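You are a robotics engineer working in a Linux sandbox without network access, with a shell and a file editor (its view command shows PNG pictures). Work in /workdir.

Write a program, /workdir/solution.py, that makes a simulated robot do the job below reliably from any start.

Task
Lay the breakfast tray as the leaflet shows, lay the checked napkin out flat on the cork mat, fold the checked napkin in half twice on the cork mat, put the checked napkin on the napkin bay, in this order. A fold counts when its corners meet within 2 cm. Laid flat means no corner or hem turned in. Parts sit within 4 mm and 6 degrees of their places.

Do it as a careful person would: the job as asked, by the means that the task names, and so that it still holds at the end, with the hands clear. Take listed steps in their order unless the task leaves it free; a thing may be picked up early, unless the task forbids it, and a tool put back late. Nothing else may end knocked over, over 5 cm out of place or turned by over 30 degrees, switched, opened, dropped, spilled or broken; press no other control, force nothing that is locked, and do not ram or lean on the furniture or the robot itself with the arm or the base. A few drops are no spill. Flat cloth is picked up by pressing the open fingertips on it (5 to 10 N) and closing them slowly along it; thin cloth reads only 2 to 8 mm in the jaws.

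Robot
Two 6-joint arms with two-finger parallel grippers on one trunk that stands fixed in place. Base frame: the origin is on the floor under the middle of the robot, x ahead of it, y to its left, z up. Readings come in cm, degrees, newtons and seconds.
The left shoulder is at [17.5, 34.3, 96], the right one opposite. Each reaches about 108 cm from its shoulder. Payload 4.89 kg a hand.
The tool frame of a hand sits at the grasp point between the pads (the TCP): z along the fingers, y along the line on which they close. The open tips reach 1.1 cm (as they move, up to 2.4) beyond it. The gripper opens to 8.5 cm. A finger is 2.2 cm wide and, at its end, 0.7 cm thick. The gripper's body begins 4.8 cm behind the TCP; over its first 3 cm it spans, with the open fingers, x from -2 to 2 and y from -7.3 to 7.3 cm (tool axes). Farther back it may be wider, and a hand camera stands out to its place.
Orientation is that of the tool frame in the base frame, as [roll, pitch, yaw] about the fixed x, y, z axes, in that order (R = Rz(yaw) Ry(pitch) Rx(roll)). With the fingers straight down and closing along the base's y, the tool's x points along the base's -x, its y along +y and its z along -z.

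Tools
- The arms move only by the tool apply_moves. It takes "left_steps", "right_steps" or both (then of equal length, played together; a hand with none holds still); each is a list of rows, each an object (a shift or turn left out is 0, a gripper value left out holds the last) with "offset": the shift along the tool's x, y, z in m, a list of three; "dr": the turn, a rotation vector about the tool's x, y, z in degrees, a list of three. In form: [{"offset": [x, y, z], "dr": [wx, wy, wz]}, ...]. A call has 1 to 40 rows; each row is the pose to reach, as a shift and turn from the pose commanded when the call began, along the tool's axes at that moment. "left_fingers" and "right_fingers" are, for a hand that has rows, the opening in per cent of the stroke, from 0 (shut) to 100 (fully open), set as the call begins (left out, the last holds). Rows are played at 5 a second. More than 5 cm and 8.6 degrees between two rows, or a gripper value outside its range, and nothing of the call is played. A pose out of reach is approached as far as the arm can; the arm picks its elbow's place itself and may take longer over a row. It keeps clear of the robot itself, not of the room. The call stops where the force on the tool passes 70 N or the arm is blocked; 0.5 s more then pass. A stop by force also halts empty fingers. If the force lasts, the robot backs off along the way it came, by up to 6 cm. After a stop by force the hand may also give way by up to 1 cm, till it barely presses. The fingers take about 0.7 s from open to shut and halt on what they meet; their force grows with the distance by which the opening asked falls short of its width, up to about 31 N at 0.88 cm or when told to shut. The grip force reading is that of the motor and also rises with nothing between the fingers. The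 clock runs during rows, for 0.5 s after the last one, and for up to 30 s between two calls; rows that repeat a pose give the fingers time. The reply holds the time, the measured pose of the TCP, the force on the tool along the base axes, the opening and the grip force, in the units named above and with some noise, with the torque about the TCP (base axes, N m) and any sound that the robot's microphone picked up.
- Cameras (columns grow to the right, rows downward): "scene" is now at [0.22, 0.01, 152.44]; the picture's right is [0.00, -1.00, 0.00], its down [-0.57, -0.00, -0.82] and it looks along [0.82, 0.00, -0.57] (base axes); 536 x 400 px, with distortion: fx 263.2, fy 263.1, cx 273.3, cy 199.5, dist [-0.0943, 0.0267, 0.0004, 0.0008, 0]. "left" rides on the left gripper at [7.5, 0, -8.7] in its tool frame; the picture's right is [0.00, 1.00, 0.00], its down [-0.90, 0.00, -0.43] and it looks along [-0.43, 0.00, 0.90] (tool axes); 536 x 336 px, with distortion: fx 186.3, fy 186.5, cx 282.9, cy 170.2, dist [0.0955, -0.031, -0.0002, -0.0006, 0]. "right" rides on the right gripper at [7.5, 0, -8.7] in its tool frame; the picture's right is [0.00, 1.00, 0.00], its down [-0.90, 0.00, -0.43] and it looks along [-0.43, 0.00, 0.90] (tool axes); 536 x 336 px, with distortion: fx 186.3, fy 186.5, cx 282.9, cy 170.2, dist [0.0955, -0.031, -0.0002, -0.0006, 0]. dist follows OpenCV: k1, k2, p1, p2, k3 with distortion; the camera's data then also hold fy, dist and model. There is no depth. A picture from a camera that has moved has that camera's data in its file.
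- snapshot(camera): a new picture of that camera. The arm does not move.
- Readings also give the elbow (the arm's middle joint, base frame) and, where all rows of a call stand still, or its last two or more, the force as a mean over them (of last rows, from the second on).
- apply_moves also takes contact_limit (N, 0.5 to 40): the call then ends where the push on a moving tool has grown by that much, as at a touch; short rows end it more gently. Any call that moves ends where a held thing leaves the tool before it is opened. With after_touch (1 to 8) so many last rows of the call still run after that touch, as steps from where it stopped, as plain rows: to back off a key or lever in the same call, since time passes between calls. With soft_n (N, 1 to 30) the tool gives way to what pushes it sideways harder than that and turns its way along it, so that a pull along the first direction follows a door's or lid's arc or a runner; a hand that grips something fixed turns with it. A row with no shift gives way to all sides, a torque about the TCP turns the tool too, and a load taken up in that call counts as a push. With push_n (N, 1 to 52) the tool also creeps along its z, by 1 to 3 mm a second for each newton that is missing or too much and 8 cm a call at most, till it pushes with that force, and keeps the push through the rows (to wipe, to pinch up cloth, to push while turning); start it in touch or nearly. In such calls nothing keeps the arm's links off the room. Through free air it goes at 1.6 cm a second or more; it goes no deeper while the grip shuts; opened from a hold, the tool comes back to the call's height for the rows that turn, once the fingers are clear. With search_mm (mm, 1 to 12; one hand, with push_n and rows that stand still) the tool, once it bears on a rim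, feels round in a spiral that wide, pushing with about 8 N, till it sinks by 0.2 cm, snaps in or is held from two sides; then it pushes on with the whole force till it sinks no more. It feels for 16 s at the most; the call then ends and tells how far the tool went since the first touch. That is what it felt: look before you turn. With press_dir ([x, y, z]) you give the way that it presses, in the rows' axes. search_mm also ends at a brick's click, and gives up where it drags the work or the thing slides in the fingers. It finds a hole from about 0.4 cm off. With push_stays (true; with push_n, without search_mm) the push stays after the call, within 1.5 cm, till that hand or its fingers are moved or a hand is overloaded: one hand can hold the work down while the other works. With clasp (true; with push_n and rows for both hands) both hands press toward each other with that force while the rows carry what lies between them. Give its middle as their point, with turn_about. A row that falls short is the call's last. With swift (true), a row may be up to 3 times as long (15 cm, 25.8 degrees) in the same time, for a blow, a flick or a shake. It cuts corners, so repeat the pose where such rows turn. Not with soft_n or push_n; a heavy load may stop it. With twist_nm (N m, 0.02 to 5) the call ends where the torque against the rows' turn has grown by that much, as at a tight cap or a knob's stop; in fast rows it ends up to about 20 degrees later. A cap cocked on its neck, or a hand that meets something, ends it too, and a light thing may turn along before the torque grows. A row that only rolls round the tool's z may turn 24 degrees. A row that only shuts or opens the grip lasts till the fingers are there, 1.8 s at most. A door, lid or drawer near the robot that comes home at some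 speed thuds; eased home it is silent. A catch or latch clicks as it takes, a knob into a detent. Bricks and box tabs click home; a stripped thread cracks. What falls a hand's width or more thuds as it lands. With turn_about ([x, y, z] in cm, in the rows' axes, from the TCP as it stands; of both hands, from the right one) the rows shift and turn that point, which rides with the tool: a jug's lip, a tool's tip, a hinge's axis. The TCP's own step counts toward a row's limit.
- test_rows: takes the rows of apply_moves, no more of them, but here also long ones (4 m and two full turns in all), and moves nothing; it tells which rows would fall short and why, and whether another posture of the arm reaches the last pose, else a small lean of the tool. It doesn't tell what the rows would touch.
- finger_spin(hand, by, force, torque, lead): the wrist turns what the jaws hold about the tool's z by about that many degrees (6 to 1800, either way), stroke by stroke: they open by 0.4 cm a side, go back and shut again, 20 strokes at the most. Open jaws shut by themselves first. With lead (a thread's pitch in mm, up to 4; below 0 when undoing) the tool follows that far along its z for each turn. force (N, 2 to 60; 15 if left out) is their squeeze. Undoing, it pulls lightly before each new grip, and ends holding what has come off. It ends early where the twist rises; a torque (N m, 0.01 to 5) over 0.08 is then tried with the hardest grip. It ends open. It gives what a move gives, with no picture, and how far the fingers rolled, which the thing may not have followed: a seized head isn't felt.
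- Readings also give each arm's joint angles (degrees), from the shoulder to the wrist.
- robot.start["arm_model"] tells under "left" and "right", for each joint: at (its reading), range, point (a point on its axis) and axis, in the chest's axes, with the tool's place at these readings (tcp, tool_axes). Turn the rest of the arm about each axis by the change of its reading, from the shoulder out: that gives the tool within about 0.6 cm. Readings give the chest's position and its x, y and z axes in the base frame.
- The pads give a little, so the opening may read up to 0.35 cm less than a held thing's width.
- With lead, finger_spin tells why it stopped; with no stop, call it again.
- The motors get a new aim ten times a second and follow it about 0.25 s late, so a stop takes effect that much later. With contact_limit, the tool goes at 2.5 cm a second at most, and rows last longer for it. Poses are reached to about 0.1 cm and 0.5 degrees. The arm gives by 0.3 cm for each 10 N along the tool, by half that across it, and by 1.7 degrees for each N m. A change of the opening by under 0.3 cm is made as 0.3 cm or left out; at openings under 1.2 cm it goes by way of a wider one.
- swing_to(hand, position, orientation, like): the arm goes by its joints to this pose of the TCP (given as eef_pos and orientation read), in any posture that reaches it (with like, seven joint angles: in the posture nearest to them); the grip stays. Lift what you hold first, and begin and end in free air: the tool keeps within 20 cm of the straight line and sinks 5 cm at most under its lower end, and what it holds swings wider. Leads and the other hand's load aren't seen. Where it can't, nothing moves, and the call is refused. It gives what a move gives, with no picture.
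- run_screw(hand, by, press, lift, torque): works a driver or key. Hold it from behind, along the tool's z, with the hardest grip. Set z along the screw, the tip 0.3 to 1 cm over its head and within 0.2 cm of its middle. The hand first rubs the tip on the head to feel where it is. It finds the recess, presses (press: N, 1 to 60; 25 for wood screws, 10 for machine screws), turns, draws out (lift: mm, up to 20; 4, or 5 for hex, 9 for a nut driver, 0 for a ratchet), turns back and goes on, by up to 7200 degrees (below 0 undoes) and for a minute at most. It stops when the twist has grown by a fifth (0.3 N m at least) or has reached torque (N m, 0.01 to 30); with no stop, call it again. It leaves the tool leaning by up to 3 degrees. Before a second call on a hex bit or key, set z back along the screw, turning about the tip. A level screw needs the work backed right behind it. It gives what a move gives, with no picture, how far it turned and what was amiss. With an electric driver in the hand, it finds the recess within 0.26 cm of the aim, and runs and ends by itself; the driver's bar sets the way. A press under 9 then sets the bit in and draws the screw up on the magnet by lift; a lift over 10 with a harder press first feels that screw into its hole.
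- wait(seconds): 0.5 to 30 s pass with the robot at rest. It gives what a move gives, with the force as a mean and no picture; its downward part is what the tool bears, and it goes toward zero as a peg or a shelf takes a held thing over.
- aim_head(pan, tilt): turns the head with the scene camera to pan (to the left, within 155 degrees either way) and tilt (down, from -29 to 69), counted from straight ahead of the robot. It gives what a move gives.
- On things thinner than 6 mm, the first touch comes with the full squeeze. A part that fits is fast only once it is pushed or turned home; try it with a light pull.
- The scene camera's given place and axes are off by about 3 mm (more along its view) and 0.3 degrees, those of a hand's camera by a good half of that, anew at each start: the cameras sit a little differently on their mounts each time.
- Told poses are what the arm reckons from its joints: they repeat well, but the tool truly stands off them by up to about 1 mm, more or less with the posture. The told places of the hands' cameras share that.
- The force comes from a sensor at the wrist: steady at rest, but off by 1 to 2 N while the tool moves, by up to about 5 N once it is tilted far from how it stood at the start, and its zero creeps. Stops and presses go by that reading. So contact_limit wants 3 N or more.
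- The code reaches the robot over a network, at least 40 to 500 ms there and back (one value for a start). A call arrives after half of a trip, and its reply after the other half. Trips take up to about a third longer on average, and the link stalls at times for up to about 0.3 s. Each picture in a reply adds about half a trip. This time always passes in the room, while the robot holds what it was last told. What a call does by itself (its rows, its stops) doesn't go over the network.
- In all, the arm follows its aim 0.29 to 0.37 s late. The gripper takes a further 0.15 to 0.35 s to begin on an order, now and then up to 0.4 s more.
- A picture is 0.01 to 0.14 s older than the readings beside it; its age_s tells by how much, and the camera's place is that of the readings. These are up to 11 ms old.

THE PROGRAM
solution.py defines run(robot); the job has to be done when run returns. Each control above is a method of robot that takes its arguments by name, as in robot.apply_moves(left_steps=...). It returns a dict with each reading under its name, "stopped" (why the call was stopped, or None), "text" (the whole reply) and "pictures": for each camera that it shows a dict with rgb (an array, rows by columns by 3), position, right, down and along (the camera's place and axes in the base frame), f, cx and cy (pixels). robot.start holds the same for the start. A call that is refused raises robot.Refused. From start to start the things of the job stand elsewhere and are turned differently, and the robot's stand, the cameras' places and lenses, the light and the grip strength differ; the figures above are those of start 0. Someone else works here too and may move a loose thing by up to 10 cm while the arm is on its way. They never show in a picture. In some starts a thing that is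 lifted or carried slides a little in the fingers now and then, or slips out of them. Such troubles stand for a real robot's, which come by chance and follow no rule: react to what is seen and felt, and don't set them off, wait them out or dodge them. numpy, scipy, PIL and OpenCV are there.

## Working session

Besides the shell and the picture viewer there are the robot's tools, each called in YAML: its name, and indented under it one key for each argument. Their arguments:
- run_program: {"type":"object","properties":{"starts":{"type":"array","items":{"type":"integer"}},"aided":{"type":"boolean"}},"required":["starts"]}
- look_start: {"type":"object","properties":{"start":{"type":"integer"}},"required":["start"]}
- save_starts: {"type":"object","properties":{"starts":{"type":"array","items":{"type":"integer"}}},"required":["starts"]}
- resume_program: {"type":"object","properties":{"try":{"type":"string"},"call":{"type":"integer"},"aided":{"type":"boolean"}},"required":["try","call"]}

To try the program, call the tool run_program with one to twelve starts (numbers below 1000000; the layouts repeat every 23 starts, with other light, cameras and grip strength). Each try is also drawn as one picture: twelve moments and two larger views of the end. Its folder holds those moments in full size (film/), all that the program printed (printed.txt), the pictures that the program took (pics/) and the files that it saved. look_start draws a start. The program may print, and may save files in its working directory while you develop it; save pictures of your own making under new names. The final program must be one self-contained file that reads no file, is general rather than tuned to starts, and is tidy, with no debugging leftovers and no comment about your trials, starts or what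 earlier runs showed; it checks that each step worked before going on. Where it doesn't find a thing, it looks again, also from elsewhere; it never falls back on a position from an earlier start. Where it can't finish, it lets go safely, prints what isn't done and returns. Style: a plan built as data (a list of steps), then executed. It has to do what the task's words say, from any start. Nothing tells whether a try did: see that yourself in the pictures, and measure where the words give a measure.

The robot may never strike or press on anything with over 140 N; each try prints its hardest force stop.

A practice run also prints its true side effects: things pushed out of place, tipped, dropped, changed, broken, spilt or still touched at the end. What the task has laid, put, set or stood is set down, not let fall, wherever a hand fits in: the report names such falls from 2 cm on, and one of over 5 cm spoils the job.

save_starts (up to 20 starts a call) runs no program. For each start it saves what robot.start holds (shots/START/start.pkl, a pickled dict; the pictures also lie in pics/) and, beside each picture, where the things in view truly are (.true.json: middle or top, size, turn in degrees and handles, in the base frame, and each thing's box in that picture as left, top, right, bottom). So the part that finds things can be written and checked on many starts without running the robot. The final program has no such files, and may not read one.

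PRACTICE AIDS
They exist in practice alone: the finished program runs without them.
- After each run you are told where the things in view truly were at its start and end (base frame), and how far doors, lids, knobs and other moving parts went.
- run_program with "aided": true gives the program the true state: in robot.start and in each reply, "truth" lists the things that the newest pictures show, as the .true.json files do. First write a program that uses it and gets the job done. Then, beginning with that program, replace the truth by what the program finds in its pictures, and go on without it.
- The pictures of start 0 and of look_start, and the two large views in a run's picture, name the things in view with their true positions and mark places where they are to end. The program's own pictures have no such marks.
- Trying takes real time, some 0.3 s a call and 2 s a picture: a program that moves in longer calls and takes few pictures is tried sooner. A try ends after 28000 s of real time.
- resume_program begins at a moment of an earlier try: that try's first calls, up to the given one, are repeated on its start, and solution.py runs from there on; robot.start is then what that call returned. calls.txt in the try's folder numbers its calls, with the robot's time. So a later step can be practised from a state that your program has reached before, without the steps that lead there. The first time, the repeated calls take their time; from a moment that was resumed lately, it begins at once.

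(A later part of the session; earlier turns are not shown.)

```bash
cd /workdir/dev; cat cloth.py
```

```text
# ---------------------------------------------------------------- laying the napkin out

PINCH_GAP, PINCH_INSET, PINCH_PUSH, SLIDE_PUSH = 3.4, 1.3, 7.0, 6.0
TOP_LAYER_INSET = 6.0       # a pinch that far from a corner catches the top layer alone
TIP_FLAW, HEM_FLAW, DOUBTFUL_TIP, WHOLE_HEM = 1.15, 0.8, 0.85, NAPKIN - 1.6


def other(hand):
    return HANDS[1 - HANDS.index(hand)]


def together(steps):
    """Turns a list of {hand: pose} into {hand: list of poses}."""
    return {hand: [step[hand] for step in steps] for hand in steps[0]}


def tips_at(q, spot, height=0.0):
    """The pose, moved so that the lowest edge of the shut fingertips is that high over cloth at a spot."""
    r = axes(q)
    edge = -r[:, :2] @ (np.clip(5 * r[2, :2], -1, 1) * [1.1, 0.7])
    return np.r_[np.r_[spot, TABLE_Z + 0.25 + height] - tip_reach(0) * r[:, 2] - edge, q[3:]]


def spine(hand, q):
    """Points along a hand and its forearm, as seen from above."""
    wrist = (q[:3] - HAND_LINK * axes(q)[:, 2])[:2]
    return np.vstack([np.linspace(q[:2], wrist, 5), np.linspace(wrist, wrist - 30 * unit(radial(hand, wrist)), 7)])


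class ClothWork:
    """What all the work with the napkin shares."""

    def __init__(self, body, table):
        self.body, self.table = body, table

    def on_mat(self, dx, dy, height):
        return np.r_[self.table.mat + [dx, dy], TABLE_Z + height]

    def parked(self, hand):
        return pose(self.on_mat(-27, 36 * SIDE[hand], 24))

    def alone(self, hand, q, gap):
        """Brings one hand to a pose over the mat, the other one out of its way."""
        body, idle = self.body, other(hand)
        body.raise_to(HANDS, TABLE_Z + 11)
        if length(body.at(idle)[:2] - q[:2]) < 24:
            body.move({idle: self.parked(idle)})
        body.move({hand: q, idle: self.parked(idle)}, {hand: gap}, rest=1)

    def look(self, hand, target, distance, yaw=None, height=0.1):
        self.alone(hand, view_pose(hand, np.r_[target, TABLE_Z], distance, yaw), STROKE)
        return ClothView(self.body.snap(hand), self.table.mat, height=height)

    def look_in_bay(self):
        bay = self.table.on_tray(BAY)
        self.alone("left", view_pose("left", np.r_[bay, TABLE_Z], 26, 0), STROKE)
        return ClothView(self.body.snap("left"), bay, bay, 16.0, height=1.1, mat_half=BAY_HALF)

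    def survey(self):
        for hand, shift in (("right", [-7, -1]), ("left", [-2, 6]), ("right", [-14, -8])):
            view = self.look(hand, self.table.mat + shift, 43, 0)
            rep(f"survey {view.area:.0f}", [])
            if view.area > 40:
                return view
        raise Trouble("the napkin is not to be seen on the mat")

    def reaching(self, hand, spot, height, yaw):
        place = np.r_[spot, TABLE_Z + height + 2.7]
        q = leaning(hand, place, yaw, level_tips=height < 5)
        return tips_at(within_reach(hand, pose(place, yaw)) if q is None else q, spot, height)

    def tips(self, hand):
        q = self.body.at(hand)
        return q[:2] - tips_at(q, np.zeros(2))[:2]

    def holds(self, hand, firmly=False):
        """Whether there is cloth in the fingers; firmly takes a whole fold of it, for a mere edge slips out."""
        return (0.135 if firmly else 0.04) < self.body.gap(hand) < 1.6

    def press(self, hands, push, **options):
        """Presses the fingertips down till they bear about that force."""
        body = self.body
        for _ in range(5):
            body.stay(hands, rows=4, push_n=push, **options)
            if all(-axes(body.at(h))[:, 2] @ body.last[h + "_ft_force"] > 0.55 * push for h in hands):
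                break

    def press_open(self, hand, q, **options):
        """Sets a wide open hand on the napkin; q is the pose for shut fingertips."""
        self.body.move({hand: moved(q, -1.1 * UP)}, step=2, rest=1)
        self.press([hand], SLIDE_PUSH, **options)

    def pinch(self, poses, slack=0.0, push=PINCH_PUSH, gap=PINCH_GAP):
        """Presses the open fingertips on the cloth and shuts them; two hands first slide together by slack each."""
        body = self.body
        low = (0.2 - tip_reach(0) + tip_reach(gap)) * UP
        body.move({h: [moved(q, 3.5 * UP), moved(q, low)] for h, q in poses.items()}, {h: gap for h in poses},
                  step=3, rest=1)
        self.press(poses, push)
        if slack:
            body.go({h: moved(body.at(h), slack * unit(heading(poses[other(h)] - poses[h]))) for h in poses},
                    step=0.5, push_n=push)
        rep("pushed", list(poses))
        body.stay(poses, 0, rows=5, push_n=push)
        rep('shut', list(poses))
        body.go({h: moved(body.at(h), 1.5 * UP) for h in poses}, {h: 0 for h in poses})
        rep("pinched", list(poses))

    def check_grip(self, hands=HANDS):
        if not all(self.holds(h) for h in hands):
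            raise Trouble("the napkin is not in the fingers")

    def let_go(self, hands, gap=3.0):
        """Opens the fingers and draws them back along their own length."""
        body = self.body
        body.stay(hands, gap, rows=4)
        body.go({h: within_reach(h, moved(body.at(h), -7 * axes(body.at(h))[:, 2])) for h in hands}, step=1.8)
        rep("let go", list(hands))

    def set_free(self):
        """After a mishap: brings what the hands still hold down on the mat, and lets go."""
        body = self.body
        busy = [h for h in HANDS if self.holds(h)]
        if len(busy) == 1 and body.at(busy[0])[2] > TABLE_Z + 7:
            hand, idle = busy[0], other(busy[0])
            body.move({idle: self.parked(idle)}, {idle: STROKE})
            spot = self.table.mat + [4, -4 * SIDE[hand]]
            body.move({hand: [self.reaching(hand, p, z, radial(hand, spot))
                              for p, z in ((spot - [20, 0], 22), (spot, 1))]})
        elif len(busy) == 2 and body.at("left")[2] > TABLE_Z + 7:
            shift = self.table.mat - (self.tips("left") + self.tips("right")) / 2
            body.move({h: self.reaching(h, self.tips(h) + shift, 1.5, body.at(h)[3]) for h in HANDS})
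        self.let_go(HANDS)


class Spreading(ClothWork):
    """The napkin is hung up by two neighbouring corners and drawn onto the mat; turned-in tips are combed out."""

    last_held = np.zeros(2)     # the right hand's last corner; taking it again would change little

    def corner_grip(self, hand, tip, inward, partner=None):
        """The pose that pinches a corner along its diagonal and keeps the hem to a partner untwisted, or None."""
        yaw, slack = wrap(heading(inward) + 90, radial(hand, tip), 180), 90
        if partner is not None:
            yaw, slack = wrap(wrap(yaw, heading(partner - tip), 180), radial(hand, tip)), 40
        options = []
        for turn in range(-slack, slack + 1, 10):
            q = leaning(hand, np.r_[tip, TABLE_Z + 8], yaw + turn, level_tips=True, most=34)
            if q is not None and self.table.room(q := tips_at(q, tip + PINCH_INSET * inward), PINCH_GAP) > 0.8:
                options.append((abs(turn) + 1.5 * length(q[4:]), q))
        return min(options, key=lambda o: o[0])[1] if options else None

    def take(self, grips, inset=PINCH_INSET):
        """Looks at corners from close by and pinches them; grips maps a hand to (corner, pose). Returns a corner."""
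        body = self.body
        hover = {h: within_reach(h, moved(q, 7 * UP)) for h, (_, q) in grips.items()}
        if len(grips) == 1:
            self.alone(*next(iter(hover.items())), STROKE)
        else:
            body.move({"right": within_reach("right", moved(hover["right"], [0, -4, 6]))})
        empty = list(grips)
        for deeper in (0.0, 0.2, 0.6):
            body.move({h: hover[h] for h in empty}, {h: STROKE for h in empty}, rest=2)
            poses = {}
            for h in empty:
                corner, q = grips[h]
                view = ClothView(body.snap(h), self.table.mat, corner.tip, 12.0, 0.07)
                near = [c for c in view.corners() if length(c.tip - corner.tip) < 3.5]
                log("aim", h, corner.tip, corner.score, [(c.tip.round(2).tolist(), round(c.score, 2)) for c in near])
                if near:
                    corner = max(near, key=lambda c: c.score - 0.12 * length(c.tip - corner.tip))
                elif not view.area or length(view.outline(view.cloth) - corner.tip).min() > 1.5:
                    raise Trouble("the napkin is no longer where it was seen")
                poses[h] = tips_at(q, corner.tip + (inset + deeper) * corner.inward)
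            self.pinch(poses, slack=1.5 * (len(poses) - 1))
            empty = [h for h in grips if not self.holds(h, firmly=deeper < 0.6)]
            if not empty:
                return corner
            body.stay(empty, PINCH_GAP, rows=3)
        raise Trouble("the fingers do not catch the cloth")

    def lay_down(self, turn=0):
        """Both hands hang the napkin out at the table's edge and draw it over that edge onto the mat.

        If they turn out to hold a diagonal, the left one lets go instead, and the answer is False."""
        body, mat = self.body, self.table.mat
        ends, yaws = {h: self.tips(h) for h in HANDS}, {h: body.at(h)[3] for h in HANDS}
        middle, span = (ends["left"] + ends["right"]) / 2, ends["left"] - ends["right"]
        final = {"left": -50, "right": 50 + turn}

        def pair(centre, height, width, share=1.0):
            across = unit(heading(span) + share * (90 - heading(span)))
            return {h: self.reaching(h, centre + SIDE[h] * width / 2 * across, height,
                                     yaws[h] + share * (final[h] - yaws[h]))
                    for h in HANDS}

        front, width = mat + [-28.5, -2], min(length(span), NAPKIN - 4) - 1
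        body.move(together([pair(middle, 12, width, 0)] + [
            pair(middle + s * (front - middle), 12 + 20 * min(1, 1.5 * s), width, s) for s in (0.33, 0.67, 1.0)]))
        taut = body.go(pair(front, 32, NAPKIN + 4), contact_limit=3.0, step=1.0)
        rep("taut")
        self.check_grip()
        if not taut:
            body.move(pair(front, 32, NAPKIN - 8))
            body.stay(["left"], 3.0, rows=4)
            body.move({"left": self.parked("left")})
            return False
        width = length(self.tips("left") - self.tips("right")) - 0.8
        far = mat + [NAPKIN / 2 - 5.0, min(-2, 11.5 - width / 2)]
        body.move(together([pair(front, 32, width), pair(front, 20, width), pair(front + [14, 0], 12, width),
                            pair(far - [6, 0], 3.5, width), pair(far, 1.0, width)]), step=3.5, rest=1)
        rep(f"laid {width:.1f}")
        self.last_held = self.tips("right")
        self.let_go(HANDS)
        return True

    def draw_out(self, turn):
        """The right hand hangs the napkin at the table's edge and draws it across the mat; the left one looks at it."""
        body = self.body
        way = [(-14, 4, 30), (-28.5, 15, 32), (-28.5, 15, 21), (-14, 3, 14), (10, -15, 5)]
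        if self.tips("right")[0] < self.table.mat[0] - 21:
            way[0] = (-24, 10, 30)
        body.move({"left": self.parked("left"), "right": within_reach("right", moved(body.at("right"), 12 * UP))},
                  {"left": STROKE})
        places = [self.on_mat(*p) for p in way]
        body.move({"right": [within_reach("right", pose(p, max(45 + turn, radial("right", p) - 172)))
                             for p in places]}, step=4)
        rep("drawn out", ["right"])
        body.move({"left": view_pose("left", self.on_mat(-10, 2, 0), 33)}, rest=1)
        view = ClothView(body.snap("left"), self.table.mat)
        self.check_grip(["right"])
        if not view.area:
            raise Trouble("the napkin is not to be seen on the mat")
        return view

    def take_one(self, corners, inset=PINCH_INSET):
        for corner in corners:
            q = self.corner_grip("right", corner.tip + (inset - PINCH_INSET) * corner.inward, corner.inward)
            if q is not None:
                self.last_held = corner.tip
                return self.take({"right": (corner, q)}, inset)
        raise Trouble("no corner of the napkin is within reach")

    def take_second(self, view, tip):
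        inward = unit(heading(view.xy[view.cloth & (length(view.xy - tip) < 4)].mean(0) - tip))
        log("shoulder", tip, inward)
        for deeper in (0.0, 0.5, 1.0):
            q = self.corner_grip("left", tip + deeper * inward, inward)
            if q is None:
                raise Trouble("the left hand does not reach the napkin")
            self.body.move({"left": within_reach("left", moved(q, 8 * UP))}, {"left": STROKE})
            self.pinch({"left": q})
            if self.holds("left", firmly=deeper < 1.0):
                break
            self.body.stay(["left"], PINCH_GAP, rows=3)
        self.check_grip()

    def open_heap(self, view, inset):
        """Draws the napkin out by a corner, then lays it down by that corner and the next, or its widest point."""
        corners = (view if view.area > 300 else self.look("right", view.middle, 25)).corners()
        corners.sort(key=lambda c: 0.3 * (length(c.tip - self.last_held) < 6) - c.score)
        log("open heap", inset)
        first, turn, changed_corner, turned_over = self.take_one(corners, inset), 0, False, False
        for _ in range(4):
            view, held = self.draw_out(turn), self.tips("right")
            line, corners = view.outline(view.cloth), view.corners()
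            reach, leftward = length(line - held), unit(heading(view.middle - held) - 90)
            neighbours = [c.tip for c in corners if c.score > 0.8 and 22 < length(c.tip - held) < NAPKIN
                          and (first.score < 0.8 or (c.kind + first.kind) % 2)]
            free = [tip for tip in neighbours if (tip - held) @ leftward > 2]
            unfit = (reach < min(26, reach.max() - 6)) | (line[:, 0] < self.table.mat[0] - 20)
            aside = (line - held) @ leftward - 10 * unfit
            tip = free[0] if free else line[np.argmax(aside)]
            log("drawn", view.area, reach.max(), "WPR"[first.kind], first.score, len(free), len(neighbours), length(tip - held), [("WPR"[c.kind], c.tip.round(1).tolist(), round(c.score, 2), round(length(c.tip - held))) for c in corners[:4]])
            if not neighbours and reach.max() < 33 and not changed_corner:
                self.body.move({"right": self.reaching("right", held, 0.8, 45 + turn)})
                self.let_go(["right"])
                first = self.take_one([c for c in corners if length(c.tip - held) > reach.max() - 4])
                turn, changed_corner = 0, True
                continue
            if free or turned_over or (length(tip - held) < 33 and not neighbours):
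                self.take_second(view, tip)
                if self.lay_down(turn):
                    return
            turn, turned_over = -180 - turn, True
        raise Trouble("two neighbouring corners of the napkin are not to be had")

    def hem_grips(self, left, right):
        grips = {"left": (left, self.corner_grip("left", left.tip, left.inward, right.tip)),
                 "right": (right, self.corner_grip("right", right.tip, right.inward, left.tip))}
        return grips if all(q is not None for _, q in grips.values()) else None

    def free_hem(self, view):
        """Grips at the two ends of a whole hem that lies open, or None."""
        corners, options = [c for c in view.corners() if c.score > 0.62], []
        for a in corners:
            for b in corners:
                hem = a.tip - b.tip
                askew = max(min(abs(wrap(heading(e) - heading(hem), 0, 180)) for e in c.edges) for c in (a, b))
                if (a.score + b.score > 1.55 and NAPKIN - 3 < length(hem) < NAPKIN + 1.5
                        and askew < 15 and hem[1] > 0.4 * NAPKIN):
                    options.append((a.score + b.score + 0.2 * ((a.kind + b.kind) % 2), self.hem_grips(a, b)))
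        return max((o for o in options if o[1]), key=lambda o: o[0], default=(0, None))[1]

    def steadying(self, hand, middle, stroke):
        """The pose in which a hand holds the napkin down against the other one's stroke and clear of it, or None."""
        busy, options = np.vstack([spine(other(hand), q) for q in stroke]), []
        pull = (stroke[2] - stroke[1])[:2]
        for spot in middle + grid(10, 2.5)[..., :2].reshape(-1, 2):
            q = leaning(hand, np.r_[spot, TABLE_Z + 10], radial(hand, spot), level_tips=True, most=24)
            if q is not None and self.table.room(q := tips_at(q, spot), STROKE) > 1:
                apart = length(spine(hand, q)[:, None] - busy).min()
                askew = abs(wrap(heading(stroke[1][:2] - spot) - heading(pull)))
                if apart > 20:
                    options.append((min(apart, 25) - askew / 5 - length(q[4:]) / 8, q))
        return max(options, key=lambda o: o[0], default=(0, None))[1]

    def comb(self, middle, depth, place, inward):
        """Strokes outward just over the cloth with the shut fingertips, to turn a flap back; False if out of reach."""
        body = self.body
        stroke = [(2 * depth + 2.2, 7), (2 * depth + 2.2, 0.1), (0.3, 0.1), (0.3, 5)]
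        options = []
        for hand, roll, turn in product(HANDS, (0, 90, 180, 270), (-30, 0, 30)):
            way = radial(hand, place)
            yaw = wrap(heading(inward) + 90 + roll, way)
            for tilt in range(0, 61, 4):
                poses = [tips_at(pose(np.zeros(3), yaw, tilt * unit(way + turn)), place + s * inward, z)
                         for s, z in stroke]
                if all(reaches(hand, q) for q in poses[::-1]):
                    if min(self.table.room(q) for q in poses) > 0.9:
                        cost = tilt + roll % 180 / 4 + abs(yaw - way) / 15 + 2 * SIDE[hand] * (middle - place)[1]
                        options.append((cost, hand, poses))
                    break
        if not options:
            return False
        _, hand, poses = min(options, key=lambda o: o[0])
        helper, hold = other(hand), self.steadying(other(hand), middle, poses)
        self.alone(hand, within_reach(hand, moved(poses[0], 3 * UP)), 0)
        if hold is not None:
            body.move({helper: moved(hold, 7 * UP)}, {helper: STROKE}, rest=1)
            self.press_open(helper, hold, push_stays=True)
        body.move({hand: [poses[0], moved(poses[1], 1.5 * UP)]}, step=3)
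        body.move({hand: poses[1:3]}, step=0.7, rest=1)
        rep(f"combed {depth:.1f} {hold is not None}")
        body.move({hand: [moved(poses[2], 1.0 * UP), poses[3]]}, {hand: 2.0}, step=0.7)
        return True

    def see_flaws(self, hand, tip, inward):
        """A corner's flaws from close by (see ClothView.flaws), or None."""
        yaw = wrap(heading(inward) + 90, radial(hand, tip), 180)
        self.alone(hand, view_pose(hand, np.r_[tip + 2 * inward, TABLE_Z], 24, yaw), STROKE)
        view = ClothView(self.body.snap(hand), self.table.mat, tip + 5 * inward, 14.0, 0.08)
        return view.flaws(tip, inward) if view.area > 60 else None

    def smooth(self, quad, leeway):
        """Looks at each corner from close by and turns back what is turned in; tells whether all is flat.

        From above a tip that is turned in looks like one that only stands up, so one that the fingers have bent is
        combed once to be sure. A standing tip springs back; leeway is how much more of that will do."""
        drift = np.zeros(2)
        for k, hand, bent in ((0, "left", True), (3, "right", True), (1, "left", False), (2, "right", False)):
            before, home = np.inf, None
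            for combed in range(5):
                flaws = self.see_flaws(hand, quad.tips[k] + drift, quad.inward[k])
                rep(f"corner {k} {flaws and [round(float(f[0]), 2) for f in flaws]} {flaws and flaws[0][1].round(1)}", [])
                if flaws is None:
                    return False
                home = home if combed else flaws[0][1] - drift
                drift = flaws[0][1] - home
                limits = (DOUBTFUL_TIP if bent and not combed else TIP_FLAW, HEM_FLAW, HEM_FLAW)
                excess = [flaw[0] - most for flaw, most in zip(flaws, limits)]
                worst = max(flaw[0] - most for flaw, most in zip(flaws, (TIP_FLAW, HEM_FLAW, HEM_FLAW)))
                stuck, before = combed == 4 or worst > before - 0.1, worst
                if max(excess) < leeway * stuck:
                    break
                if (stuck and combed > 1) or not self.comb(quad.middle + drift, *flaws[np.argmax(excess)]):
                    return False
        return self.is_on_mat(quad.tips + drift)

    def is_on_mat(self, points):
        return np.abs(points - self.table.mat).max() < MAT_HALF

    def clear_bay(self):
        """Takes a napkin that has come unfolded in the bay back to the mat."""
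        view = self.look_in_bay()
        if view.area > 80:
            q = tips_at(pose(np.zeros(3)), view.middle, 1.5)
            self.body.move({"left": moved(q, 8 * UP)})
            self.pinch({"left": q})
            self.body.move({"left": moved(q, [-6, 0, 28])})
            self.set_free()

    def lay_by_hem(self, grips):
        self.take(grips)
        if not self.lay_down():
            raise Trouble("the hands did not hold one hem")

    def spread(self):
        """Lays the napkin down again and again till it is flat; a way that has not helped is not repeated."""
        hem_tries, failed, leeway, heap_area = 0, False, 0.1, 0.0
        if self.table.napkin is not None:
            self.clear_bay()
            heap_area = NAPKIN ** 2 / 2
        while self.body.has_time():
            view = self.survey()
            quad = view.quad() if view.area > 0.87 * NAPKIN ** 2 else None
            log("quad", *((quad.tips, quad.sides, quad.short) if quad else ()))
            try:
                if quad and quad.sides.min() > WHOLE_HEM and self.is_on_mat(quad.tips) and not failed:
                    if self.smooth(quad, leeway):
                        return
                    view, hem_tries, leeway = self.survey(), 0, min(0.5, leeway + 0.15)
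                    quad = view.quad()
                if quad and hem_tries < (3 if quad.sides[2] > WHOLE_HEM and not failed else 1):
                    grips = self.hem_grips(quad.corner(1), quad.corner(2))
                else:
                    grips = None if hem_tries else self.free_hem(view)
                hem_tries, failed = hem_tries + 1 if grips else 0, False
                if grips:
                    self.lay_by_hem(grips)
                else:
                    doubled, heap_area = 250 < view.area < min(1.15 * heap_area, 0.7 * NAPKIN ** 2), view.area
                    self.open_heap(view, TOP_LAYER_INSET if doubled else PINCH_INSET)
            except Trouble as trouble:
                print(f"laying the napkin out anew: {trouble}")
                log("TROUBLE", str(trouble))
                failed = True
                self.set_free()
        raise Trouble("the napkin does not come to lie flat")
```

```bash
cd /workdir/dev; cat fold.py; cat ../runs/060_start326/log.txt | cut -c1-200 | tail -70
```

```text
# ---------------------------------------------------------------- folding the napkin

TABLE_EDGE = -22.8      # from the mat's middle
LINE_GRIP, HEM_GRIP = 13.3, 5.5     # each hand's distance from the cloth's middle, for the first and the second fold
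STACK_GRIP = (2.0, 2.9)     # from the four corners; a tip that stands up stays beside the fingers
LEVEL_DIP, SCOOP_GAP, LINE_GAP = 10.0, 4.6, 2.7
OVERHANG_CHANGES = (0.0, -0.7, 0.4)     # from try to try: a limp hem hangs too steeply, a short one is missed
SHEET, STRIP, SQUARE = np.array([[31.1, 31.1], [15.7, 31.1], [15.9, 15.7]])


def line_poses(centre, height, way=0.0, tilt=0.0, splay=0):
    """Both hands on a line across the heading way, leaning that way by tilt.

    For reach each may lean toward the other by up to splay, which keeps its two tips level; then both lean on."""
    for lean in np.arange(tilt, 50, 2.0):
        poses = {}
        for hand, inward in product(HANDS, range(splay, -1, -2)):
            outward = SIDE[hand] * unit(way + 90)
            q = tips_at(pose(np.zeros(3), way - 90 * SIDE[hand], lean * unit(way) - inward * outward),
                        centre + LINE_GRIP * outward, height)
            if reaches(hand, q, ARM_REACH - 0.3):
                poses[hand] = q
        if len(poses) == 2:
            return poses
    raise Trouble(f"the arms do not reach the napkin at {centre.round()}")


def hem_pose(hand, spot, height, dip, way=0.0, skew=0.0):
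    """The pose for a hem that lies between the fingers; the cloth runs from them along the heading way, down by dip."""
    yaw = -90 * SIDE[hand]
    for d in dip + np.arange(50.0) * np.sign(33 - dip):
        r = Rot.from_euler("ZYZ", [way, d, skew], degrees=True).as_matrix() @ axes(pose(np.zeros(3), yaw, (90, 0)))
        q = posed(np.r_[spot, TABLE_Z + height] - tip_reach(0) * r[:, 2], r, yaw + way)
        if reaches(hand, q):
            return q
    raise Trouble(f"the {hand} arm does not reach the napkin at {np.round(spot)}")


def both_at_hem(centre, height, dip, way=0.0):
    return {h: hem_pose(h, centre + SIDE[h] * HEM_GRIP * unit(way + 90), height, dip, way, -12 * SIDE[h])
            for h in HANDS}


def left_at_hem(spot, height, dip, way=0.0):
    return {"left": hem_pose("left", spot, height, dip, way, -way)}


def noses(grip, edge, back, height, dip=LEVEL_DIP, gap=SCOOP_GAP):
    """A grip's poses, with the foremost corner of each lower fingertip that far back from the edge and that high."""
    poses = grip(edge - [back + 1, 0], height + 1, dip)
    for q in poses.values():
        r = axes(q)
        nose = r @ [1.1 * np.sign(r[0, 0]), -gap / 2 * np.sign(r[2, 1]), tip_reach(gap)]
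        q[[0, 2]] = edge[0] - back - nose[0], TABLE_Z + height - nose[2]
    return poses


def way_under(grip, edge):
    """A grip's way from above the table's edge to in front of it, the lower fingers below the top."""
    return [grip(edge, 15, 55)] + [noses(grip, edge, *p) for p in ((3.5, 5, 30), (3.5, -1, 18), (2.8, -2.9))]


class Folding(ClothWork):
    """One layer is pinched off the mat; several are taken by their faces where they overhang the table's edge."""

    misses, two_layers = 0, 0.2     # hems not caught in a row; what the jaws read on two layers

    def edge_at(self, y, room):
        """The place on the table's edge that is nearest to y, but no farther than room from the mat's middle."""
        table = self.table
        return np.array([table.edge, np.clip(y, table.mat[1] - room, table.mat[1] + room)])

    def feel_edge(self):
        """Finds the face of the table's edge by touch."""
        body = self.body
        self.table.edge = self.table.mat[0] + TABLE_EDGE
        edge = self.edge_at(20, 18)
        way = way_under(left_at_hem, edge) + [noses(left_at_hem, edge, 1.3, -2.0)]
        self.alone("left", way[0]["left"], SCOOP_GAP)
        body.move(together(way), rest=1)
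        touched = body.go(noses(left_at_hem, edge, -1.2, -2.0), step=0.15, contact_limit=3.5)
        self.table.edge += body.at("left")[0] - way[-1]["left"][0] - 1.3
        rep(f"at face {self.table.edge:.2f} {bool(touched)}", [])
        body.move(together(way[-2::-1]))
        if not touched:
            raise Trouble("the table's edge is not to be felt")

    def see_as(self, size, near, short_by=0.0):
        """A view of the napkin; it has to lie as a rectangle of that size, less what may overhang."""
        for again in (False, True):
            near = self.survey().middle if again else near
            view = self.look("left", near, 12 + size.max(), 0, 0.14 * SHEET.prod() / size.prod())
            if view.area > 0.6 * size.prod():
                quad = view.quad()
                excess = quad.sides - np.tile(size[::-1], 2)
                rep(f"SEE {misfit(self.body)} {view.area:.0f} {view.grain():.1f} {excess.round(1)} {quad.short.round(1)} {quad.tips[1].round(1)} {quad.tips[2].round(1)}", [])
                if (excess.max() < 1.6 and (excess + [0, short_by, 0, short_by]).min() > -1.6
                        and quad.short.max() < 2.4 + short_by):
                    return view
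        raise Undone("the napkin does not lie as it should")

    def take_line(self, middle, way):
        """Pinches the cloth at two points of the line of checks that runs through middle, across the heading way."""
        body, empty = self.body, HANDS
        body.raise_to(HANDS, TABLE_Z + 11)
        body.move({h: within_reach(h, moved(q, [-4, 10 * SIDE[h], 0])) for h, q in line_poses(middle, 11, way).items()})
        for push, gap in ((PINCH_PUSH, LINE_GAP), (9.5, LINE_GAP), (9.5, PINCH_GAP)):
            body.move({h: line_poses(middle, 6, way, splay=24)[h] for h in empty}, {h: STROKE for h in empty}, rest=2)
            poses = {}
            for h in empty:
                spot = middle + SIDE[h] * (LINE_GRIP - 1) * unit(way + 90)
                shift = ClothView(body.snap(h), self.table.mat, spot, 12, 0.07).on_line(spot, way, 4) - spot
                log("line", spot, shift)
                poses[h] = moved(line_poses(middle, 0, way, splay=24)[h], shift)
            self.pinch(poses, push=push, gap=gap)
            empty = [h for h in HANDS if not self.holds(h)]
            if not empty:
                return
        raise Trouble("the fingers do not catch the cloth")

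    def fold_once(self):
        """Lifts the napkin by its middle line, hangs it in front of the table, and draws it back on over the edge."""
        body, view = self.body, self.see_as(SHEET, self.table.mat - [4, 2])
        way, edge, hang = view.grain(), self.edge_at(-8, 4), (NAPKIN - PINCH_GAP) / 2
        middle, front = view.on_line(view.on_line(view.middle, way, 12), way + 90, 12), edge - [4.2, 0]
        self.take_line(middle, way)
        body.move(together([line_poses(middle, z, way, splay=24) for z in (3, 9)] + [
            line_poses(middle + s * (front - middle), hang + z, way * (1 - s))
            for s, z in ((0.1, 1), (0.4, 3), (0.7, 3), (1, 3))]), step=3)
        body.move(line_poses(front, hang - 6), step=3, rest=2)
        self.check_grip()
        body.move(together([line_poses(edge + [s, 0], z, 0, tilt) for s, z, tilt in
                            ((1.3, hang - 7, -10), (8.3, 3, -25), (hang + 2.8, 1.0, -35))]), step=2, rest=1)
        rep("laid")
        body.stay(HANDS, 2.2, rows=4)
        body.go({h: within_reach(h, moved(body.at(h), [4, 0, 5.5])) for h in HANDS}, step=1.8)
        self.table.napkin = edge + [10, 0]

    def slide(self, start, legs):
        """Presses on the napkin with the open fingers and moves it as a whole; a leg is (place, turn)."""
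        body = self.body
        q = tips_at(pose(np.zeros(3)), start)
        shifts = [np.r_[place - start, 0, turn, 0, 0] for place, turn in legs]
        hand = next((h for h in HANDS if all(reaches(h, moved(q + shift, 7 * UP)) for shift in [0] + shifts)), None)
        if hand is None:
            raise Undone("no hand reaches the napkin to slide it")
        self.alone(hand, moved(q, 7 * UP), STROKE)
        self.press_open(hand, q)
        body.move({hand: [body.at(hand) + shift for shift in shifts]}, step=1.2, rest=1, push_n=SLIDE_PUSH)
        body.move({hand: moved(body.at(hand), 6 * UP)})

    def turn_strip(self):
        """Slides the strip round, so that one of its ends points to the table's edge."""
        view = self.see_as(STRIP, self.table.napkin)
        rep("STRIP", [])
        start, end = view.quad().middle, self.edge_at(0, 12) + [NAPKIN / 2 + 2, 0]
        self.slide(start, [(np.array([end[0], start[1]]), 0), (end, -90 - view.grain())])
        self.table.napkin = end

    def overhang(self, size, edge, over):
        """Slides the near hem that far over the edge; returns its middle, as if it did not droop, and its heading."""
        goal, depth = edge - [over + OVERHANG_CHANGES[self.misses % 3], 0], size[0]
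        for slid in range(5):
            view = self.see_as(size, self.table.napkin, 3.0 + over)
            quad, way = view.quad(), view.grain()
            if not slid and abs(quad.sides[1::2].mean() - size[0]) < 1.0:
                depth = (size[0] + quad.sides[1::2].mean()) / 2
            hem = quad.tips[[0, 3]].mean(0) - depth * unit(way)
            log("hem", hem - goal, way, depth)
            if abs(hem[0] - goal[0]) + size[1] / 2 * abs(unit(way)[1]) < 0.4 + 0.1 * slid and abs(hem[1] - goal[1]) < 2:
                return hem, way
            self.slide(hem + 7 * unit(way), [(goal + [7, 0] + 0.15 * unit(heading(goal - hem)), -way)])
            self.table.napkin = goal + [size[0] / 2, 0]
        raise Undone("the napkin does not slide to the table's edge")

    def take_hem(self, grip, edge, least, most):
        """Scoops the drooping hem up with a grip's lower fingers, and shuts them; the opening tells the layers."""
        body, way = self.body, way_under(grip, edge)
        hands = list(way[0])
        scoop = [noses(grip, edge, *p) for p in ((0.35, -2.9), (0.35, -1.8), (0.6, -1.2), (0.8, -0.2), (0.3, -0.1))]
        body.move(together(way), {h: SCOOP_GAP for h in hands}, rest=1)
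        body.move(together(scoop), step=0.5, rest=1)
        rep("scooped", hands)
        body.move(noses(grip, edge, 0.3, 0.5, gap=0), {h: 0 for h in hands}, step=0.3, rest=2)
        body.stay(hands, 0, rows=3)
        shots("taken", hands)
        self.misses = 0 if all(least < body.gap(h) < most for h in hands) else self.misses + 1
        if self.misses:
            body.move(scoop[-1], {h: SCOOP_GAP for h in hands}, step=0.3, rest=2)
            body.move(together(way[-2::-1]), step=2)
            raise Trouble("the fingers do not hold each layer of the hem once")

    def hem_corner(self, hand, near):
        """Where the near hem and the side of the cloth meet, on that hand's side."""
        view = ClothView(self.body.snap(hand), self.table.mat, near, 11.0, 0.07, 0.2)
        x, y = ((view.outline(view.cloth) - near) * [1, SIDE[hand]]).T if view.area else np.zeros((2, 0))
        hem = x[(x < 4.5) & (y < -2) & (y > -6.5)]
        side = y[(np.abs(x - np.median(hem) - 3) < 1.5) & (y > -4)] if len(hem) else []
        if not len(side):
            raise Trouble("the napkin's lower hem is not to be seen")
        return near + [np.median(hem), SIDE[hand] * np.median(side)]

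    def fold_again(self):
        """Takes the strip's near end, draws the other onto the mat over the edge, and brings the first back over it."""
        body, edge = self.body, self.edge_at(0, 12)
        hem, askew = self.overhang(STRIP[::-1], edge, 2.0)
        edge[1] = hem[1]

        def follow(points, step, origin=edge, way=0.0):
            body.move(together([both_at_hem(origin + s * unit(way), z, dip, way) for s, z, dip in points]),
                      step=step, rest=2)
            self.check_grip()

        ready = both_at_hem(edge, 15, 55)
        body.move({"left": ready["left"], "right": moved(ready["right"], [0, -14, 0])})
        self.take_hem(both_at_hem, edge, 0.04, 0.23 if self.misses < 2 else 0.27)
        self.two_layers = body.gap("left")
        depth = np.mean([(body.at(h)[:3] + tip_reach(0) * axes(body.at(h))[:, 2])[0] for h in HANDS]) - hem[0]
        follow([(0, 4, 25), (1, 14, 60), (0, 27, 90), (-4, 31, 90), (-4, 23, 90)], 3.5)
        follow([(3, 22, 90), (12, 19, 90), (22.5, 17, 90), (21.5, 12.5, 80), (15.5, 7.5, 60)], 2.3)
        left, right = (self.hem_corner(h, edge + [4.5, SIDE[h] * STRIP[0] / 2]) for h in HANDS)
        rep(f"B {left.round(2)} {right.round(2)} depth {depth:.2f}", [])
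        way, lower = heading(left - right) - 90, (left + right) / 2
        follow([(4, 3.5, 45), (0, 1.6, 35)], 1.5, lower + depth * unit(way), way - askew)
        rep("laid")
        self.let_go(HANDS, 1.8)
        self.table.napkin = lower + [NAPKIN / 4, 0]

    def carry_to_bay(self):
        """The left hand takes the four corners together, hangs the napkin by them and lays it along its diagonal."""
        body, bay, edge = self.body, self.table.on_tray(BAY), self.edge_at(min(-4, self.table.mat[1] + 8), 12)
        rep("SQUARE", [])
        edge[1] = self.overhang(SQUARE, edge, 2.3)[0][1] + SQUARE[1] / 2 - STACK_GRIP[1]
        self.take_hem(left_at_hem, edge, min(0.25, self.two_layers + 0.03), 0.6)
        end, out = bay + (SQUARE / 2 - STACK_GRIP) * [-1, 1] + [0.6, 0], unit(-45)
        hanging = [(edge, 4, 25, -20), (edge + [5, -3], 14, 60, -45),
                   (edge + [10, -2], 22.5, 85, -45), (end + 20 * out, 22.5, 85, -45)]
        laying = [(end + 16 * out, 15, 75, -45), (end + 7 * out, 6, 58, -35), (end, 2.0, 62, -20)]
        body.move(together([left_at_hem(*p) for p in hanging]), step=2.5, rest=3)
        self.check_grip(["left"])
        body.move(together([left_at_hem(*p) for p in laying]), step=2, rest=1)
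        self.let_go(["left"], 1.8)

    def check_bay(self):
        view = self.look_in_bay()
        quad = view.quad() if view.area > 0.8 * SQUARE.prod() else None
        rep(f"END {misfit(self.body)} {view.area:.0f} {quad and quad.sides.round(1)} {quad and (quad.middle - self.table.on_tray(BAY)).round(1)}", [])
        if (quad is None or abs(np.median(quad.sides) - SQUARE.mean()) > 2
                or length(quad.middle - self.table.on_tray(BAY)) > 3.5):
            raise Undone("the napkin does not lie folded in the bay")
[201.1 c84] pushed: l [68.5,-1.7,76.4,-136.7,0.2,-0.1] F[0.5,2.5,5.7] g3.44/0.9 | r [67.7,-27.8,76.4,133.1,0.4,0.1] F[0.5,-3.0,5.6] g3.44/0.2 [[98.3,0.0,74.1],[96.9,-30.1,75.0],[66.6,-28.9,74.6],[67.3
[204.3 c85] shut: l [68.5,-1.7,76.5,-136.7,-0.1,-0.4] F[0.5,0.2,7.3] g0.16/39.7 | r [67.7,-27.7,76.5,133.3,0.6,0.1] F[1.1,-0.7,8.1] g0.16/39.9 [[97.5,-0.1,74.1],[95.7,-30.2,75.0],[67.6,-27.7,74.4],[68
[205.5 c86] pinched: l [68.3,-1.7,77.6,-136.7,-0.4,-0.2] F[0.5,0.1,-0.7] g0.16/39.5 | r [67.7,-27.7,77.6,133.3,0.4,0.1] F[0.0,-0.8,-0.5] g0.16/40.1 [[97.5,-0.1,74.1],[95.7,-30.2,75.0],[67.6,-27.7,75.5
[211.7 c88]    stop: stopped in row 4 (left hand): the force on the tool changed by as much as was asked; the commanded pose now li
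[211.7 c88] taut: l [56.4,0.5,108.6,-49.8,0.3,-0.0] F[0.0,-1.7,-0.7] g0.16/39.7 | r [56.5,-28.6,108.7,50.3,-0.3,0.4] F[0.6,1.4,0.2] g0.16/40.2 [[55.3,3.5,78.2],[58.0,-26.2,77.0],[56.6,-28.4,106.6],[56
[217.0 c89] laid 28.3: l [95.5,-0.5,77.8,-50.2,15.2,-18.1] F[0.6,0.9,0.0] g0.16/39.6 | r [95.7,-29.3,77.7,49.8,0.2,-0.6] F[0.1,-1.0,0.8] g0.16/40.2 [[66.8,0.0,74.1],[67.6,-30.8,74.1],[95.8,-29.2,75.6]
[221.2 c91] let go: l [93.7,1.7,84.1,-50.2,15.1,-18.5] F[0.8,1.0,-0.2] g3.04/0.1 | r [95.7,-29.2,84.7,49.8,2.3,-0.2] F[-0.2,-0.8,-1.0] g2.95/0.1 [[66.8,0.0,74.1],[67.6,-30.8,74.1],[98.1,-30.5,75.1],[9
[228.2 c95] survey 965:  [[66.8,0.0,74.1],[67.6,-30.8,74.1],[98.1,-30.5,75.1],[96.6,-0.3,75.7]] 0.98
[228.2 c95] quad [[97.77, 0.24], [66.67, -0.05], [67.89, -31.19], [98.68, -30.91]] [31.16, 31.1, 31.17, 30.79] [0.59, 0.41, 0.07, 1.18]
[235.7 c98] corner 0 [1.71, 0.57, 0.2] [98.2  0.9]:  [[66.8,0.0,74.1],[67.6,-30.8,74.1],[98.1,-30.5,75.1],[96.6,-0.3,75.7]] 0.98
[252.3 c104] combed 1.7 True: l [98.1,0.9,77.1,-43.9,25.7,-11.1] F[0.4,1.1,-0.3] g0.0/32.3 | r [72.8,-25.5,75.2,13.7,0.0,-0.1] F[-1.2,-0.7,6.3] g8.51/1.9 [[66.8,0.0,74.1],[67.7,-30.8,74.1],[98.1,-30.5
[259.2 c108] corner 0 [0.7, 0.53, 0.25] [98.3  0.9]:  [[66.8,0.0,74.1],[67.7,-30.8,74.1],[98.1,-30.5,75.1],[97.8,0.2,74.9]] 0.98
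[263.3 c110] corner 3 [0.92, 0.6, 0.49] [ 99.2 -31. ]:  [[66.8,0.0,74.1],[67.7,-30.8,74.1],[98.1,-30.5,75.1],[97.8,0.2,74.9]] 0.98
[278.1 c116] combed 0.9 True: l [72.9,-5.4,75.2,-35.7,0.1,0.0] F[0.4,0.8,5.6] g8.51/2.7 | r [99.2,-30.6,76.8,46.0,8.0,0.9] F[0.7,-0.7,0.3] g0.0/29.8 [[66.9,0.0,74.1],[67.7,-30.8,74.1],[98.9,-30.8,74.2
[285.3 c120] corner 3 [0.49, 0.33, 0.42] [ 99.2 -31.1]:  [[66.9,0.0,74.1],[67.7,-30.8,74.1],[98.8,-30.7,74.9],[97.8,0.2,74.9]] 0.98
[289.5 c122] corner 1 [0.54, 0.08, 0.19] [66.4  0.3]:  [[66.9,0.0,74.1],[67.7,-30.8,74.1],[98.8,-30.7,74.9],[97.8,0.2,74.9]] 0.98
[292.8 c124] corner 2 [0.8, 0.36, 0.37] [ 67.3 -31.5]:  [[66.9,0.0,74.1],[67.7,-30.8,74.1],[98.8,-30.7,74.9],[97.8,0.2,74.9]] 0.98
[292.8 c124] DONE lay the napkin out flat:  [[66.9,0.0,74.1],[67.7,-30.8,74.1],[98.8,-30.7,74.9],[97.8,0.2,74.9]] 0.98
[296.1 c126] survey 967:  [[66.9,0.0,74.1],[67.7,-30.8,74.1],[98.8,-30.7,74.9],[97.8,0.2,74.9]] 0.98
[307.0 c129] aim left [67.01, -0.38] 0.0 [([67.07, 0.16], np.float64(0.95))]
[307.0 c130] aim right [68.17, -31.07] 0.0 [([67.9, -30.55], np.float64(0.98))]
[314.1 c133] pushed: l [68.2,-2.1,76.4,-133.4,0.6,0.0] F[0.8,3.5,7.5] g3.44/1.1 | r [69.0,-28.2,76.4,136.5,0.3,0.0] F[1.4,-0.8,5.1] g3.4/0.1 [[66.7,-1.3,74.0],[67.7,-29.3,74.0],[98.6,-30.8,74.9],[97.5
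[320.9 c134] shut: l [68.2,-2.2,76.5,-133.2,0.5,-0.3] F[1.2,-0.1,7.0] g0.16/39.3 | r [68.9,-28.2,76.5,136.4,0.2,0.1] F[1.7,-1.0,5.7] g0.23/5.0 [[67.9,-2.6,74.1],[68.8,-28.1,74.1],[97.9,-30.7,74.9],[96
[322.1 c135] pinched: l [68.1,-2.2,77.5,-133.2,0.1,-0.1] F[0.5,0.4,-1.1] g0.16/39.8 | r [68.9,-28.2,77.6,136.5,-0.1,0.1] F[0.4,-0.9,-0.5] g0.23/4.7 [[67.7,-2.6,75.1],[68.7,-28.1,75.2],[97.6,-30.5,74.9
[328.1 c137]    stop: stopped in row 3 (left hand): the force on the tool changed by as much as was asked; the commanded pose now li
[328.1 c137] taut: l [56.5,-0.1,108.7,-50.1,0.2,0.1] F[0.3,-0.6,-0.6] g0.16/40.0 | r [56.4,-27.9,108.6,50.0,0.0,-0.1] F[0.3,0.4,0.2] g0.23/4.5 [[56.8,-0.6,106.2],[56.5,-27.7,106.2],[56.4,-28.4,77.4],[
[333.4 c138] laid 27.0: l [95.5,-0.4,77.8,-50.0,15.2,-18.4] F[0.6,1.0,0.0] g0.16/40.6 | r [95.7,-27.4,77.8,50.0,0.3,0.3] F[-0.5,-1.0,-0.4] g0.23/4.7 [[96.4,-1.6,75.8],[95.8,-27.2,75.3],[67.2,-29.6,74.
[337.7 c140] let go: l [93.8,1.8,84.2,-50.0,15.3,-18.5] F[0.9,1.2,-0.4] g2.95/0.1 | r [95.7,-27.5,84.8,50.0,2.1,0.3] F[0.3,-1.2,-0.5] g3.04/0.1 [[98.6,0.1,75.1],[96.6,-27.9,75.2],[67.1,-29.6,74.6],[68
[344.8 c144] survey 969:  [[98.6,0.1,75.1],[96.6,-27.9,75.2],[67.1,-29.6,74.6],[68.0,1.7,74.5]] 0.98
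[344.8 c144] quad [[98.76, 0.91], [67.69, 1.71], [67.19, -29.73], [98.28, -29.91]] [30.82, 31.08, 31.45, 31.08] [0.39, 0.65, 0.03, 1.4]
[352.3 c147] corner 0 [1.16, 0.27, 0.22] [99.3  1.5]:  [[98.6,0.1,75.1],[96.6,-27.9,75.2],[67.1,-29.6,74.6],[68.0,1.7,74.5]] 0.98
[367.6 c153] combed 1.2 True: l [99.0,1.5,77.2,-46.2,29.5,-12.7] F[0.7,0.8,0.1] g0.0/23.7 | r [75.6,-21.7,75.2,16.5,0.3,0.1] F[1.5,-1.7,6.0] g8.51/0.7 [[99.0,0.6,74.9],[96.6,-27.9,75.2],[67.2,-29.6,74
[374.6 c157] corner 0 [0.83, 0.26, 0.23] [99.3  1.5]:  [[98.9,0.4,74.9],[96.6,-27.9,75.2],[67.2,-29.6,74.7],[68.0,1.7,74.5]] 0.98
[378.7 c159] corner 3 [2.4, 0.3, 0.76] [ 98.9 -30.1]:  [[98.9,0.4,74.9],[96.6,-27.9,75.2],[67.2,-29.6,74.7],[68.0,1.7,74.5]] 0.98
[394.4 c165] combed 2.4 True: l [73.1,-4.2,75.2,-34.6,0.2,-0.2] F[0.7,-0.6,5.1] g8.51/0.4 | r [99.0,-29.7,76.8,44.7,8.0,0.8] F[0.1,-0.4,-0.1] g0.0/32.0 [[98.9,0.5,74.9],[98.3,-29.4,74.8],[67.2,-29.6,7
[401.6 c169] corner 3 [1.3, 0.27, 0.39] [ 99.1 -30.4]:  [[98.9,0.5,74.9],[97.9,-29.1,75.4],[67.2,-29.6,74.6],[68.0,1.6,74.4]] 0.99
[416.6 c175] combed 1.3 True: l [73.2,-4.6,75.2,-34.4,-0.1,0.1] F[-0.9,0.7,5.4] g8.51/0.0 | r [99.1,-30.0,76.9,44.5,7.6,0.7] F[1.7,-1.1,0.1] g0.0/32.5 [[98.9,0.5,74.9],[98.1,-29.2,75.3],[67.2,-29.6,74
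[423.7 c179] corner 3 [1.34, 0.31, 0.39] [ 99.1 -30.4]:  [[98.9,0.5,74.9],[97.9,-29.1,75.4],[67.2,-29.6,74.6],[68.1,1.6,74.4]] 0.99
[427.0 c181] survey 977:  [[98.9,0.5,74.9],[97.9,-29.1,75.4],[67.2,-29.6,74.6],[68.1,1.6,74.4]] 0.99
[437.9 c184] aim left [68.2, 1.1] 0.0 [([68.05, 1.41], np.float64(0.96))]
[437.9 c185] aim right [67.34, -29.73] 0.0 [([67.44, -29.43], np.float64(1.0))]
[444.9 c188] pushed: l [69.0,-0.9,76.4,-136.0,0.6,-0.0] F[0.6,2.9,6.2] g3.44/0.7 | r [68.5,-27.1,76.4,134.2,0.3,-0.4] F[1.7,-2.5,5.2] g3.47/0.2 [[98.6,0.7,74.9],[97.7,-29.2,75.4],[67.4,-28.3,74.1],[68
[448.1 c189] shut: l [69.1,-1.0,76.5,-136.2,0.3,-0.5] F[1.0,-0.2,6.9] g0.2/39.7 | r [68.6,-27.0,76.5,134.3,0.3,-0.3] F[2.6,-0.2,7.4] g0.16/39.6 [[97.9,0.4,74.9],[96.6,-29.3,75.4],[68.6,-27.0,74.6],[69
[449.3 c190] pinched: l [69.0,-0.9,77.6,-136.2,-0.0,-0.3] F[0.1,0.5,-0.9] g0.2/39.5 | r [68.4,-27.0,77.6,134.4,-0.0,-0.4] F[0.2,-0.7,-0.9] g0.16/40.2 [[97.7,0.4,74.9],[96.4,-29.3,75.4],[68.4,-27.1,75.
[455.1 c192]    stop: stopped in row 3 (right hand): the force on the tool changed by as much as was asked; the commanded pose now l
[455.1 c192] taut: l [56.4,-0.7,108.6,-49.8,-0.1,0.2] F[-0.1,-0.1,-0.5] g0.2/39.8 | r [56.5,-27.5,108.7,50.0,0.2,0.1] F[1.2,-0.3,0.3] g0.16/39.4 [[54.1,2.4,78.8],[57.6,-27.1,78.5],[56.4,-27.5,106.7],[
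[461.0 c193] laid 26.0: l [95.7,-1.1,78.0,-50.0,15.8,-18.4] F[0.5,1.3,0.2] g0.2/40.3 | r [95.5,-27.0,77.5,50.0,-0.3,0.1] F[0.0,-0.6,-0.1] g0.16/39.7 [[67.9,2.7,74.1],[66.9,-28.0,74.1],[95.4,-27.0,75.5
[466.5 c195] let go: l [93.9,1.2,84.4,-50.0,15.6,-18.5] F[0.4,1.0,-0.4] g3.01/0.0 | r [95.5,-27.0,84.4,50.0,1.8,0.2] F[0.6,-0.8,-0.9] g2.95/0.1 [[67.9,2.7,74.1],[66.9,-28.0,74.1],[97.4,-29.1,74.8],[97
[473.4 c199] survey 964:  [[67.9,2.7,74.1],[66.9,-28.0,74.1],[97.4,-29.1,74.8],[97.6,-0.3,74.8]] 0.98
[473.4 c199] quad [[98.99, 0.53], [67.75, 2.99], [66.52, -28.74], [97.51, -29.63]] [30.19, 31.33, 31.75, 31.0] [1.54, 0.67, 0.86, 0.24]
[480.6 c202] corner 0 [2.28, 0.39, 0.34] [99.4  1.4]:  [[67.9,2.7,74.1],[66.9,-28.0,74.1],[97.4,-29.1,74.8],[97.6,-0.3,74.8]] 0.98
[496.3 c208] combed 2.3 True: l [99.0,1.4,77.0,-48.4,29.4,-12.7] F[-0.4,0.5,0.2] g0.0/32.6 | r [72.8,-21.2,75.2,17.3,0.2,0.1] F[0.2,-0.4,6.5] g8.51/0.1 [[69.3,2.9,74.1],[67.0,-27.9,74.1],[97.7,-28.3,7
[503.4 c212] corner 0 [1.48, 0.54, 0.35] [103.4   4.9]:  [[72.6,4.9,74.1],[69.8,-24.9,74.1],[100.0,-25.7,74.6],[102.0,3.9,74.3]] 0.93
[522.5 c218] combed 1.5 True: l [102.6,5.0,77.0,131.6,37.6,-14.1] F[-1.1,-0.5,0.1] g0.0/30.4 | r [76.8,-17.6,75.2,19.0,0.2,0.1] F[1.8,-0.4,5.2] g8.51/0.4 [[73.5,5.4,74.1],[70.1,-24.8,74.1],[100.5,-24.
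[533.0 c222] corner 0 [1.09, 0.86, 0.89] [102.1   2.3]:  [[74.5,5.8,74.1],[70.3,-24.1,74.1],[100.8,-24.1,74.6],[101.6,1.2,74.1]] 0.86
[550.4 c228] combed 0.9 True: l [95.8,2.4,77.0,-4.2,22.2,-9.2] F[0.5,0.6,-0.5] g0.0/31.8 | r [92.9,-22.6,75.1,12.8,-0.2,0.5] F[-0.1,-0.2,6.1] g8.57/0.3 [[73.4,5.7,74.1],[70.4,-24.1,74.1],[100.7,-24.3,
[558.1 c232] corner 0 [1.06, 0.54, 0.44] [102.8   5.6]:  [[73.4,5.7,74.1],[70.4,-24.1,74.1],[100.7,-24.4,74.6],[101.8,4.8,74.1]] 0.92
[562.3 c234] corner 3 [0.89, 0.3, 0.34] [101.3 -25.2]:  [[73.4,5.7,74.1],[70.4,-24.1,74.1],[100.7,-24.4,74.6],[101.8,4.8,74.1]] 0.92
[577.3 c240] combed 0.9 True: l [78.8,0.4,75.2,-29.9,0.0,0.1] F[-0.3,0.7,5.4] g8.51/0.5 | r [101.6,-24.7,77.0,43.1,15.9,2.5] F[0.8,-1.3,0.9] g0.0/23.3 [[73.4,5.7,74.1],[70.4,-24.1,74.1],[100.7,-24.6,7
[584.3 c244] corner 3 [0.88, 0.32, 0.35] [101.3 -25.3]:  [[73.4,5.7,74.1],[70.4,-24.1,74.1],[100.7,-24.5,74.6],[101.8,4.8,74.1]] 0.91
[588.5 c246] corner 1 [0.51, 0.22, 0.27] [73.2  6.1]:  [[73.4,5.7,74.1],[70.4,-24.1,74.1],[100.7,-24.5,74.6],[101.8,4.8,74.1]] 0.91
[591.9 c248] corner 2 [1.16, 0.3, 0.47] [ 69.6 -25.2]:  [[73.4,5.7,74.1],[70.4,-24.1,74.1],[100.7,-24.5,74.6],[101.8,4.8,74.1]] 0.91
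[606.8 c254] combed 1.2 True: l [91.9,-2.5,75.4,-27.3,12.7,-6.6] F[-0.3,1.1,6.1] g8.51/0.8 | r [69.9,-25.0,76.7,-46.8,0.0,0.1] F[0.9,-0.5,0.5] g0.0/31.8 [[73.2,5.7,74.1],[70.2,-24.5,74.1],[100.7,-24.5
[614.4 c258] corner 2 [0.94, 0.3, 0.49] [ 69.5 -25.3]:  [[73.2,5.7,74.1],[70.2,-24.5,74.1],[100.7,-24.5,74.6],[101.8,4.8,74.1]] 0.92
[614.4 c258] DONE lay the napkin out flat:  [[73.2,5.7,74.1],[70.2,-24.5,74.1],[100.7,-24.5,74.6],[101.8,4.8,74.1]] 0.92
[621.1 c261] SEE planar 43.1 3d 43.1 909 -2.7 [-1.6 -2.5  0.3  0.1] [-0.4  0.2  1.3  0.3] [73.3  6. ] [ 69.3 -25.2]:  [[73.2,5.7,74.1],[70.2,-24.5,74.1],[100.7,-24.5,74.6],[101.8,4.8,74.1]] 0.92
[628.8 c264] survey 902:  [[73.2,5.7,74.1],[70.2,-24.5,74.1],[100.7,-24.5,74.6],[101.8,4.8,74.1]] 0.92
[635.6 c267] SEE planar 43.1 3d 43.1 910 -2.7 [-1.6 -2.7  0.3  0.2] [-0.5  0.2  1.2  0.3] [73.3  5.9] [ 69.3 -25.2]:  [[73.2,5.7,74.1],[70.2,-24.5,74.1],[100.7,-24.5,74.6],[101.8,4.8,74.1]] 0.92
[635.6 c267] TROUBLE fold the napkin in half the napkin does not lie as it should
[641.5 c269] let go: l [75.2,-10.5,113.3,-0.0,17.7,-1.3] F[0.6,1.0,-0.6] g3.01/0.0 | r [58.1,-47.9,104.9,-0.3,-0.1,0.0] F[1.4,-0.6,-0.1] g3.01/0.1 [[73.2,5.7,74.1],[70.2,-24.5,74.1],[100.7,-24.5,74.6]
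```

```bash
cd /workdir/dev; python3 fin.py; cp ../solution.py final061.py; for m in base vis see table tray cloth fold plan; do cp $m.py bk061_$m.py; done
```

```text
unused ['_']
undefined []
1807 lines; over 120: 0 over 130: 0
```

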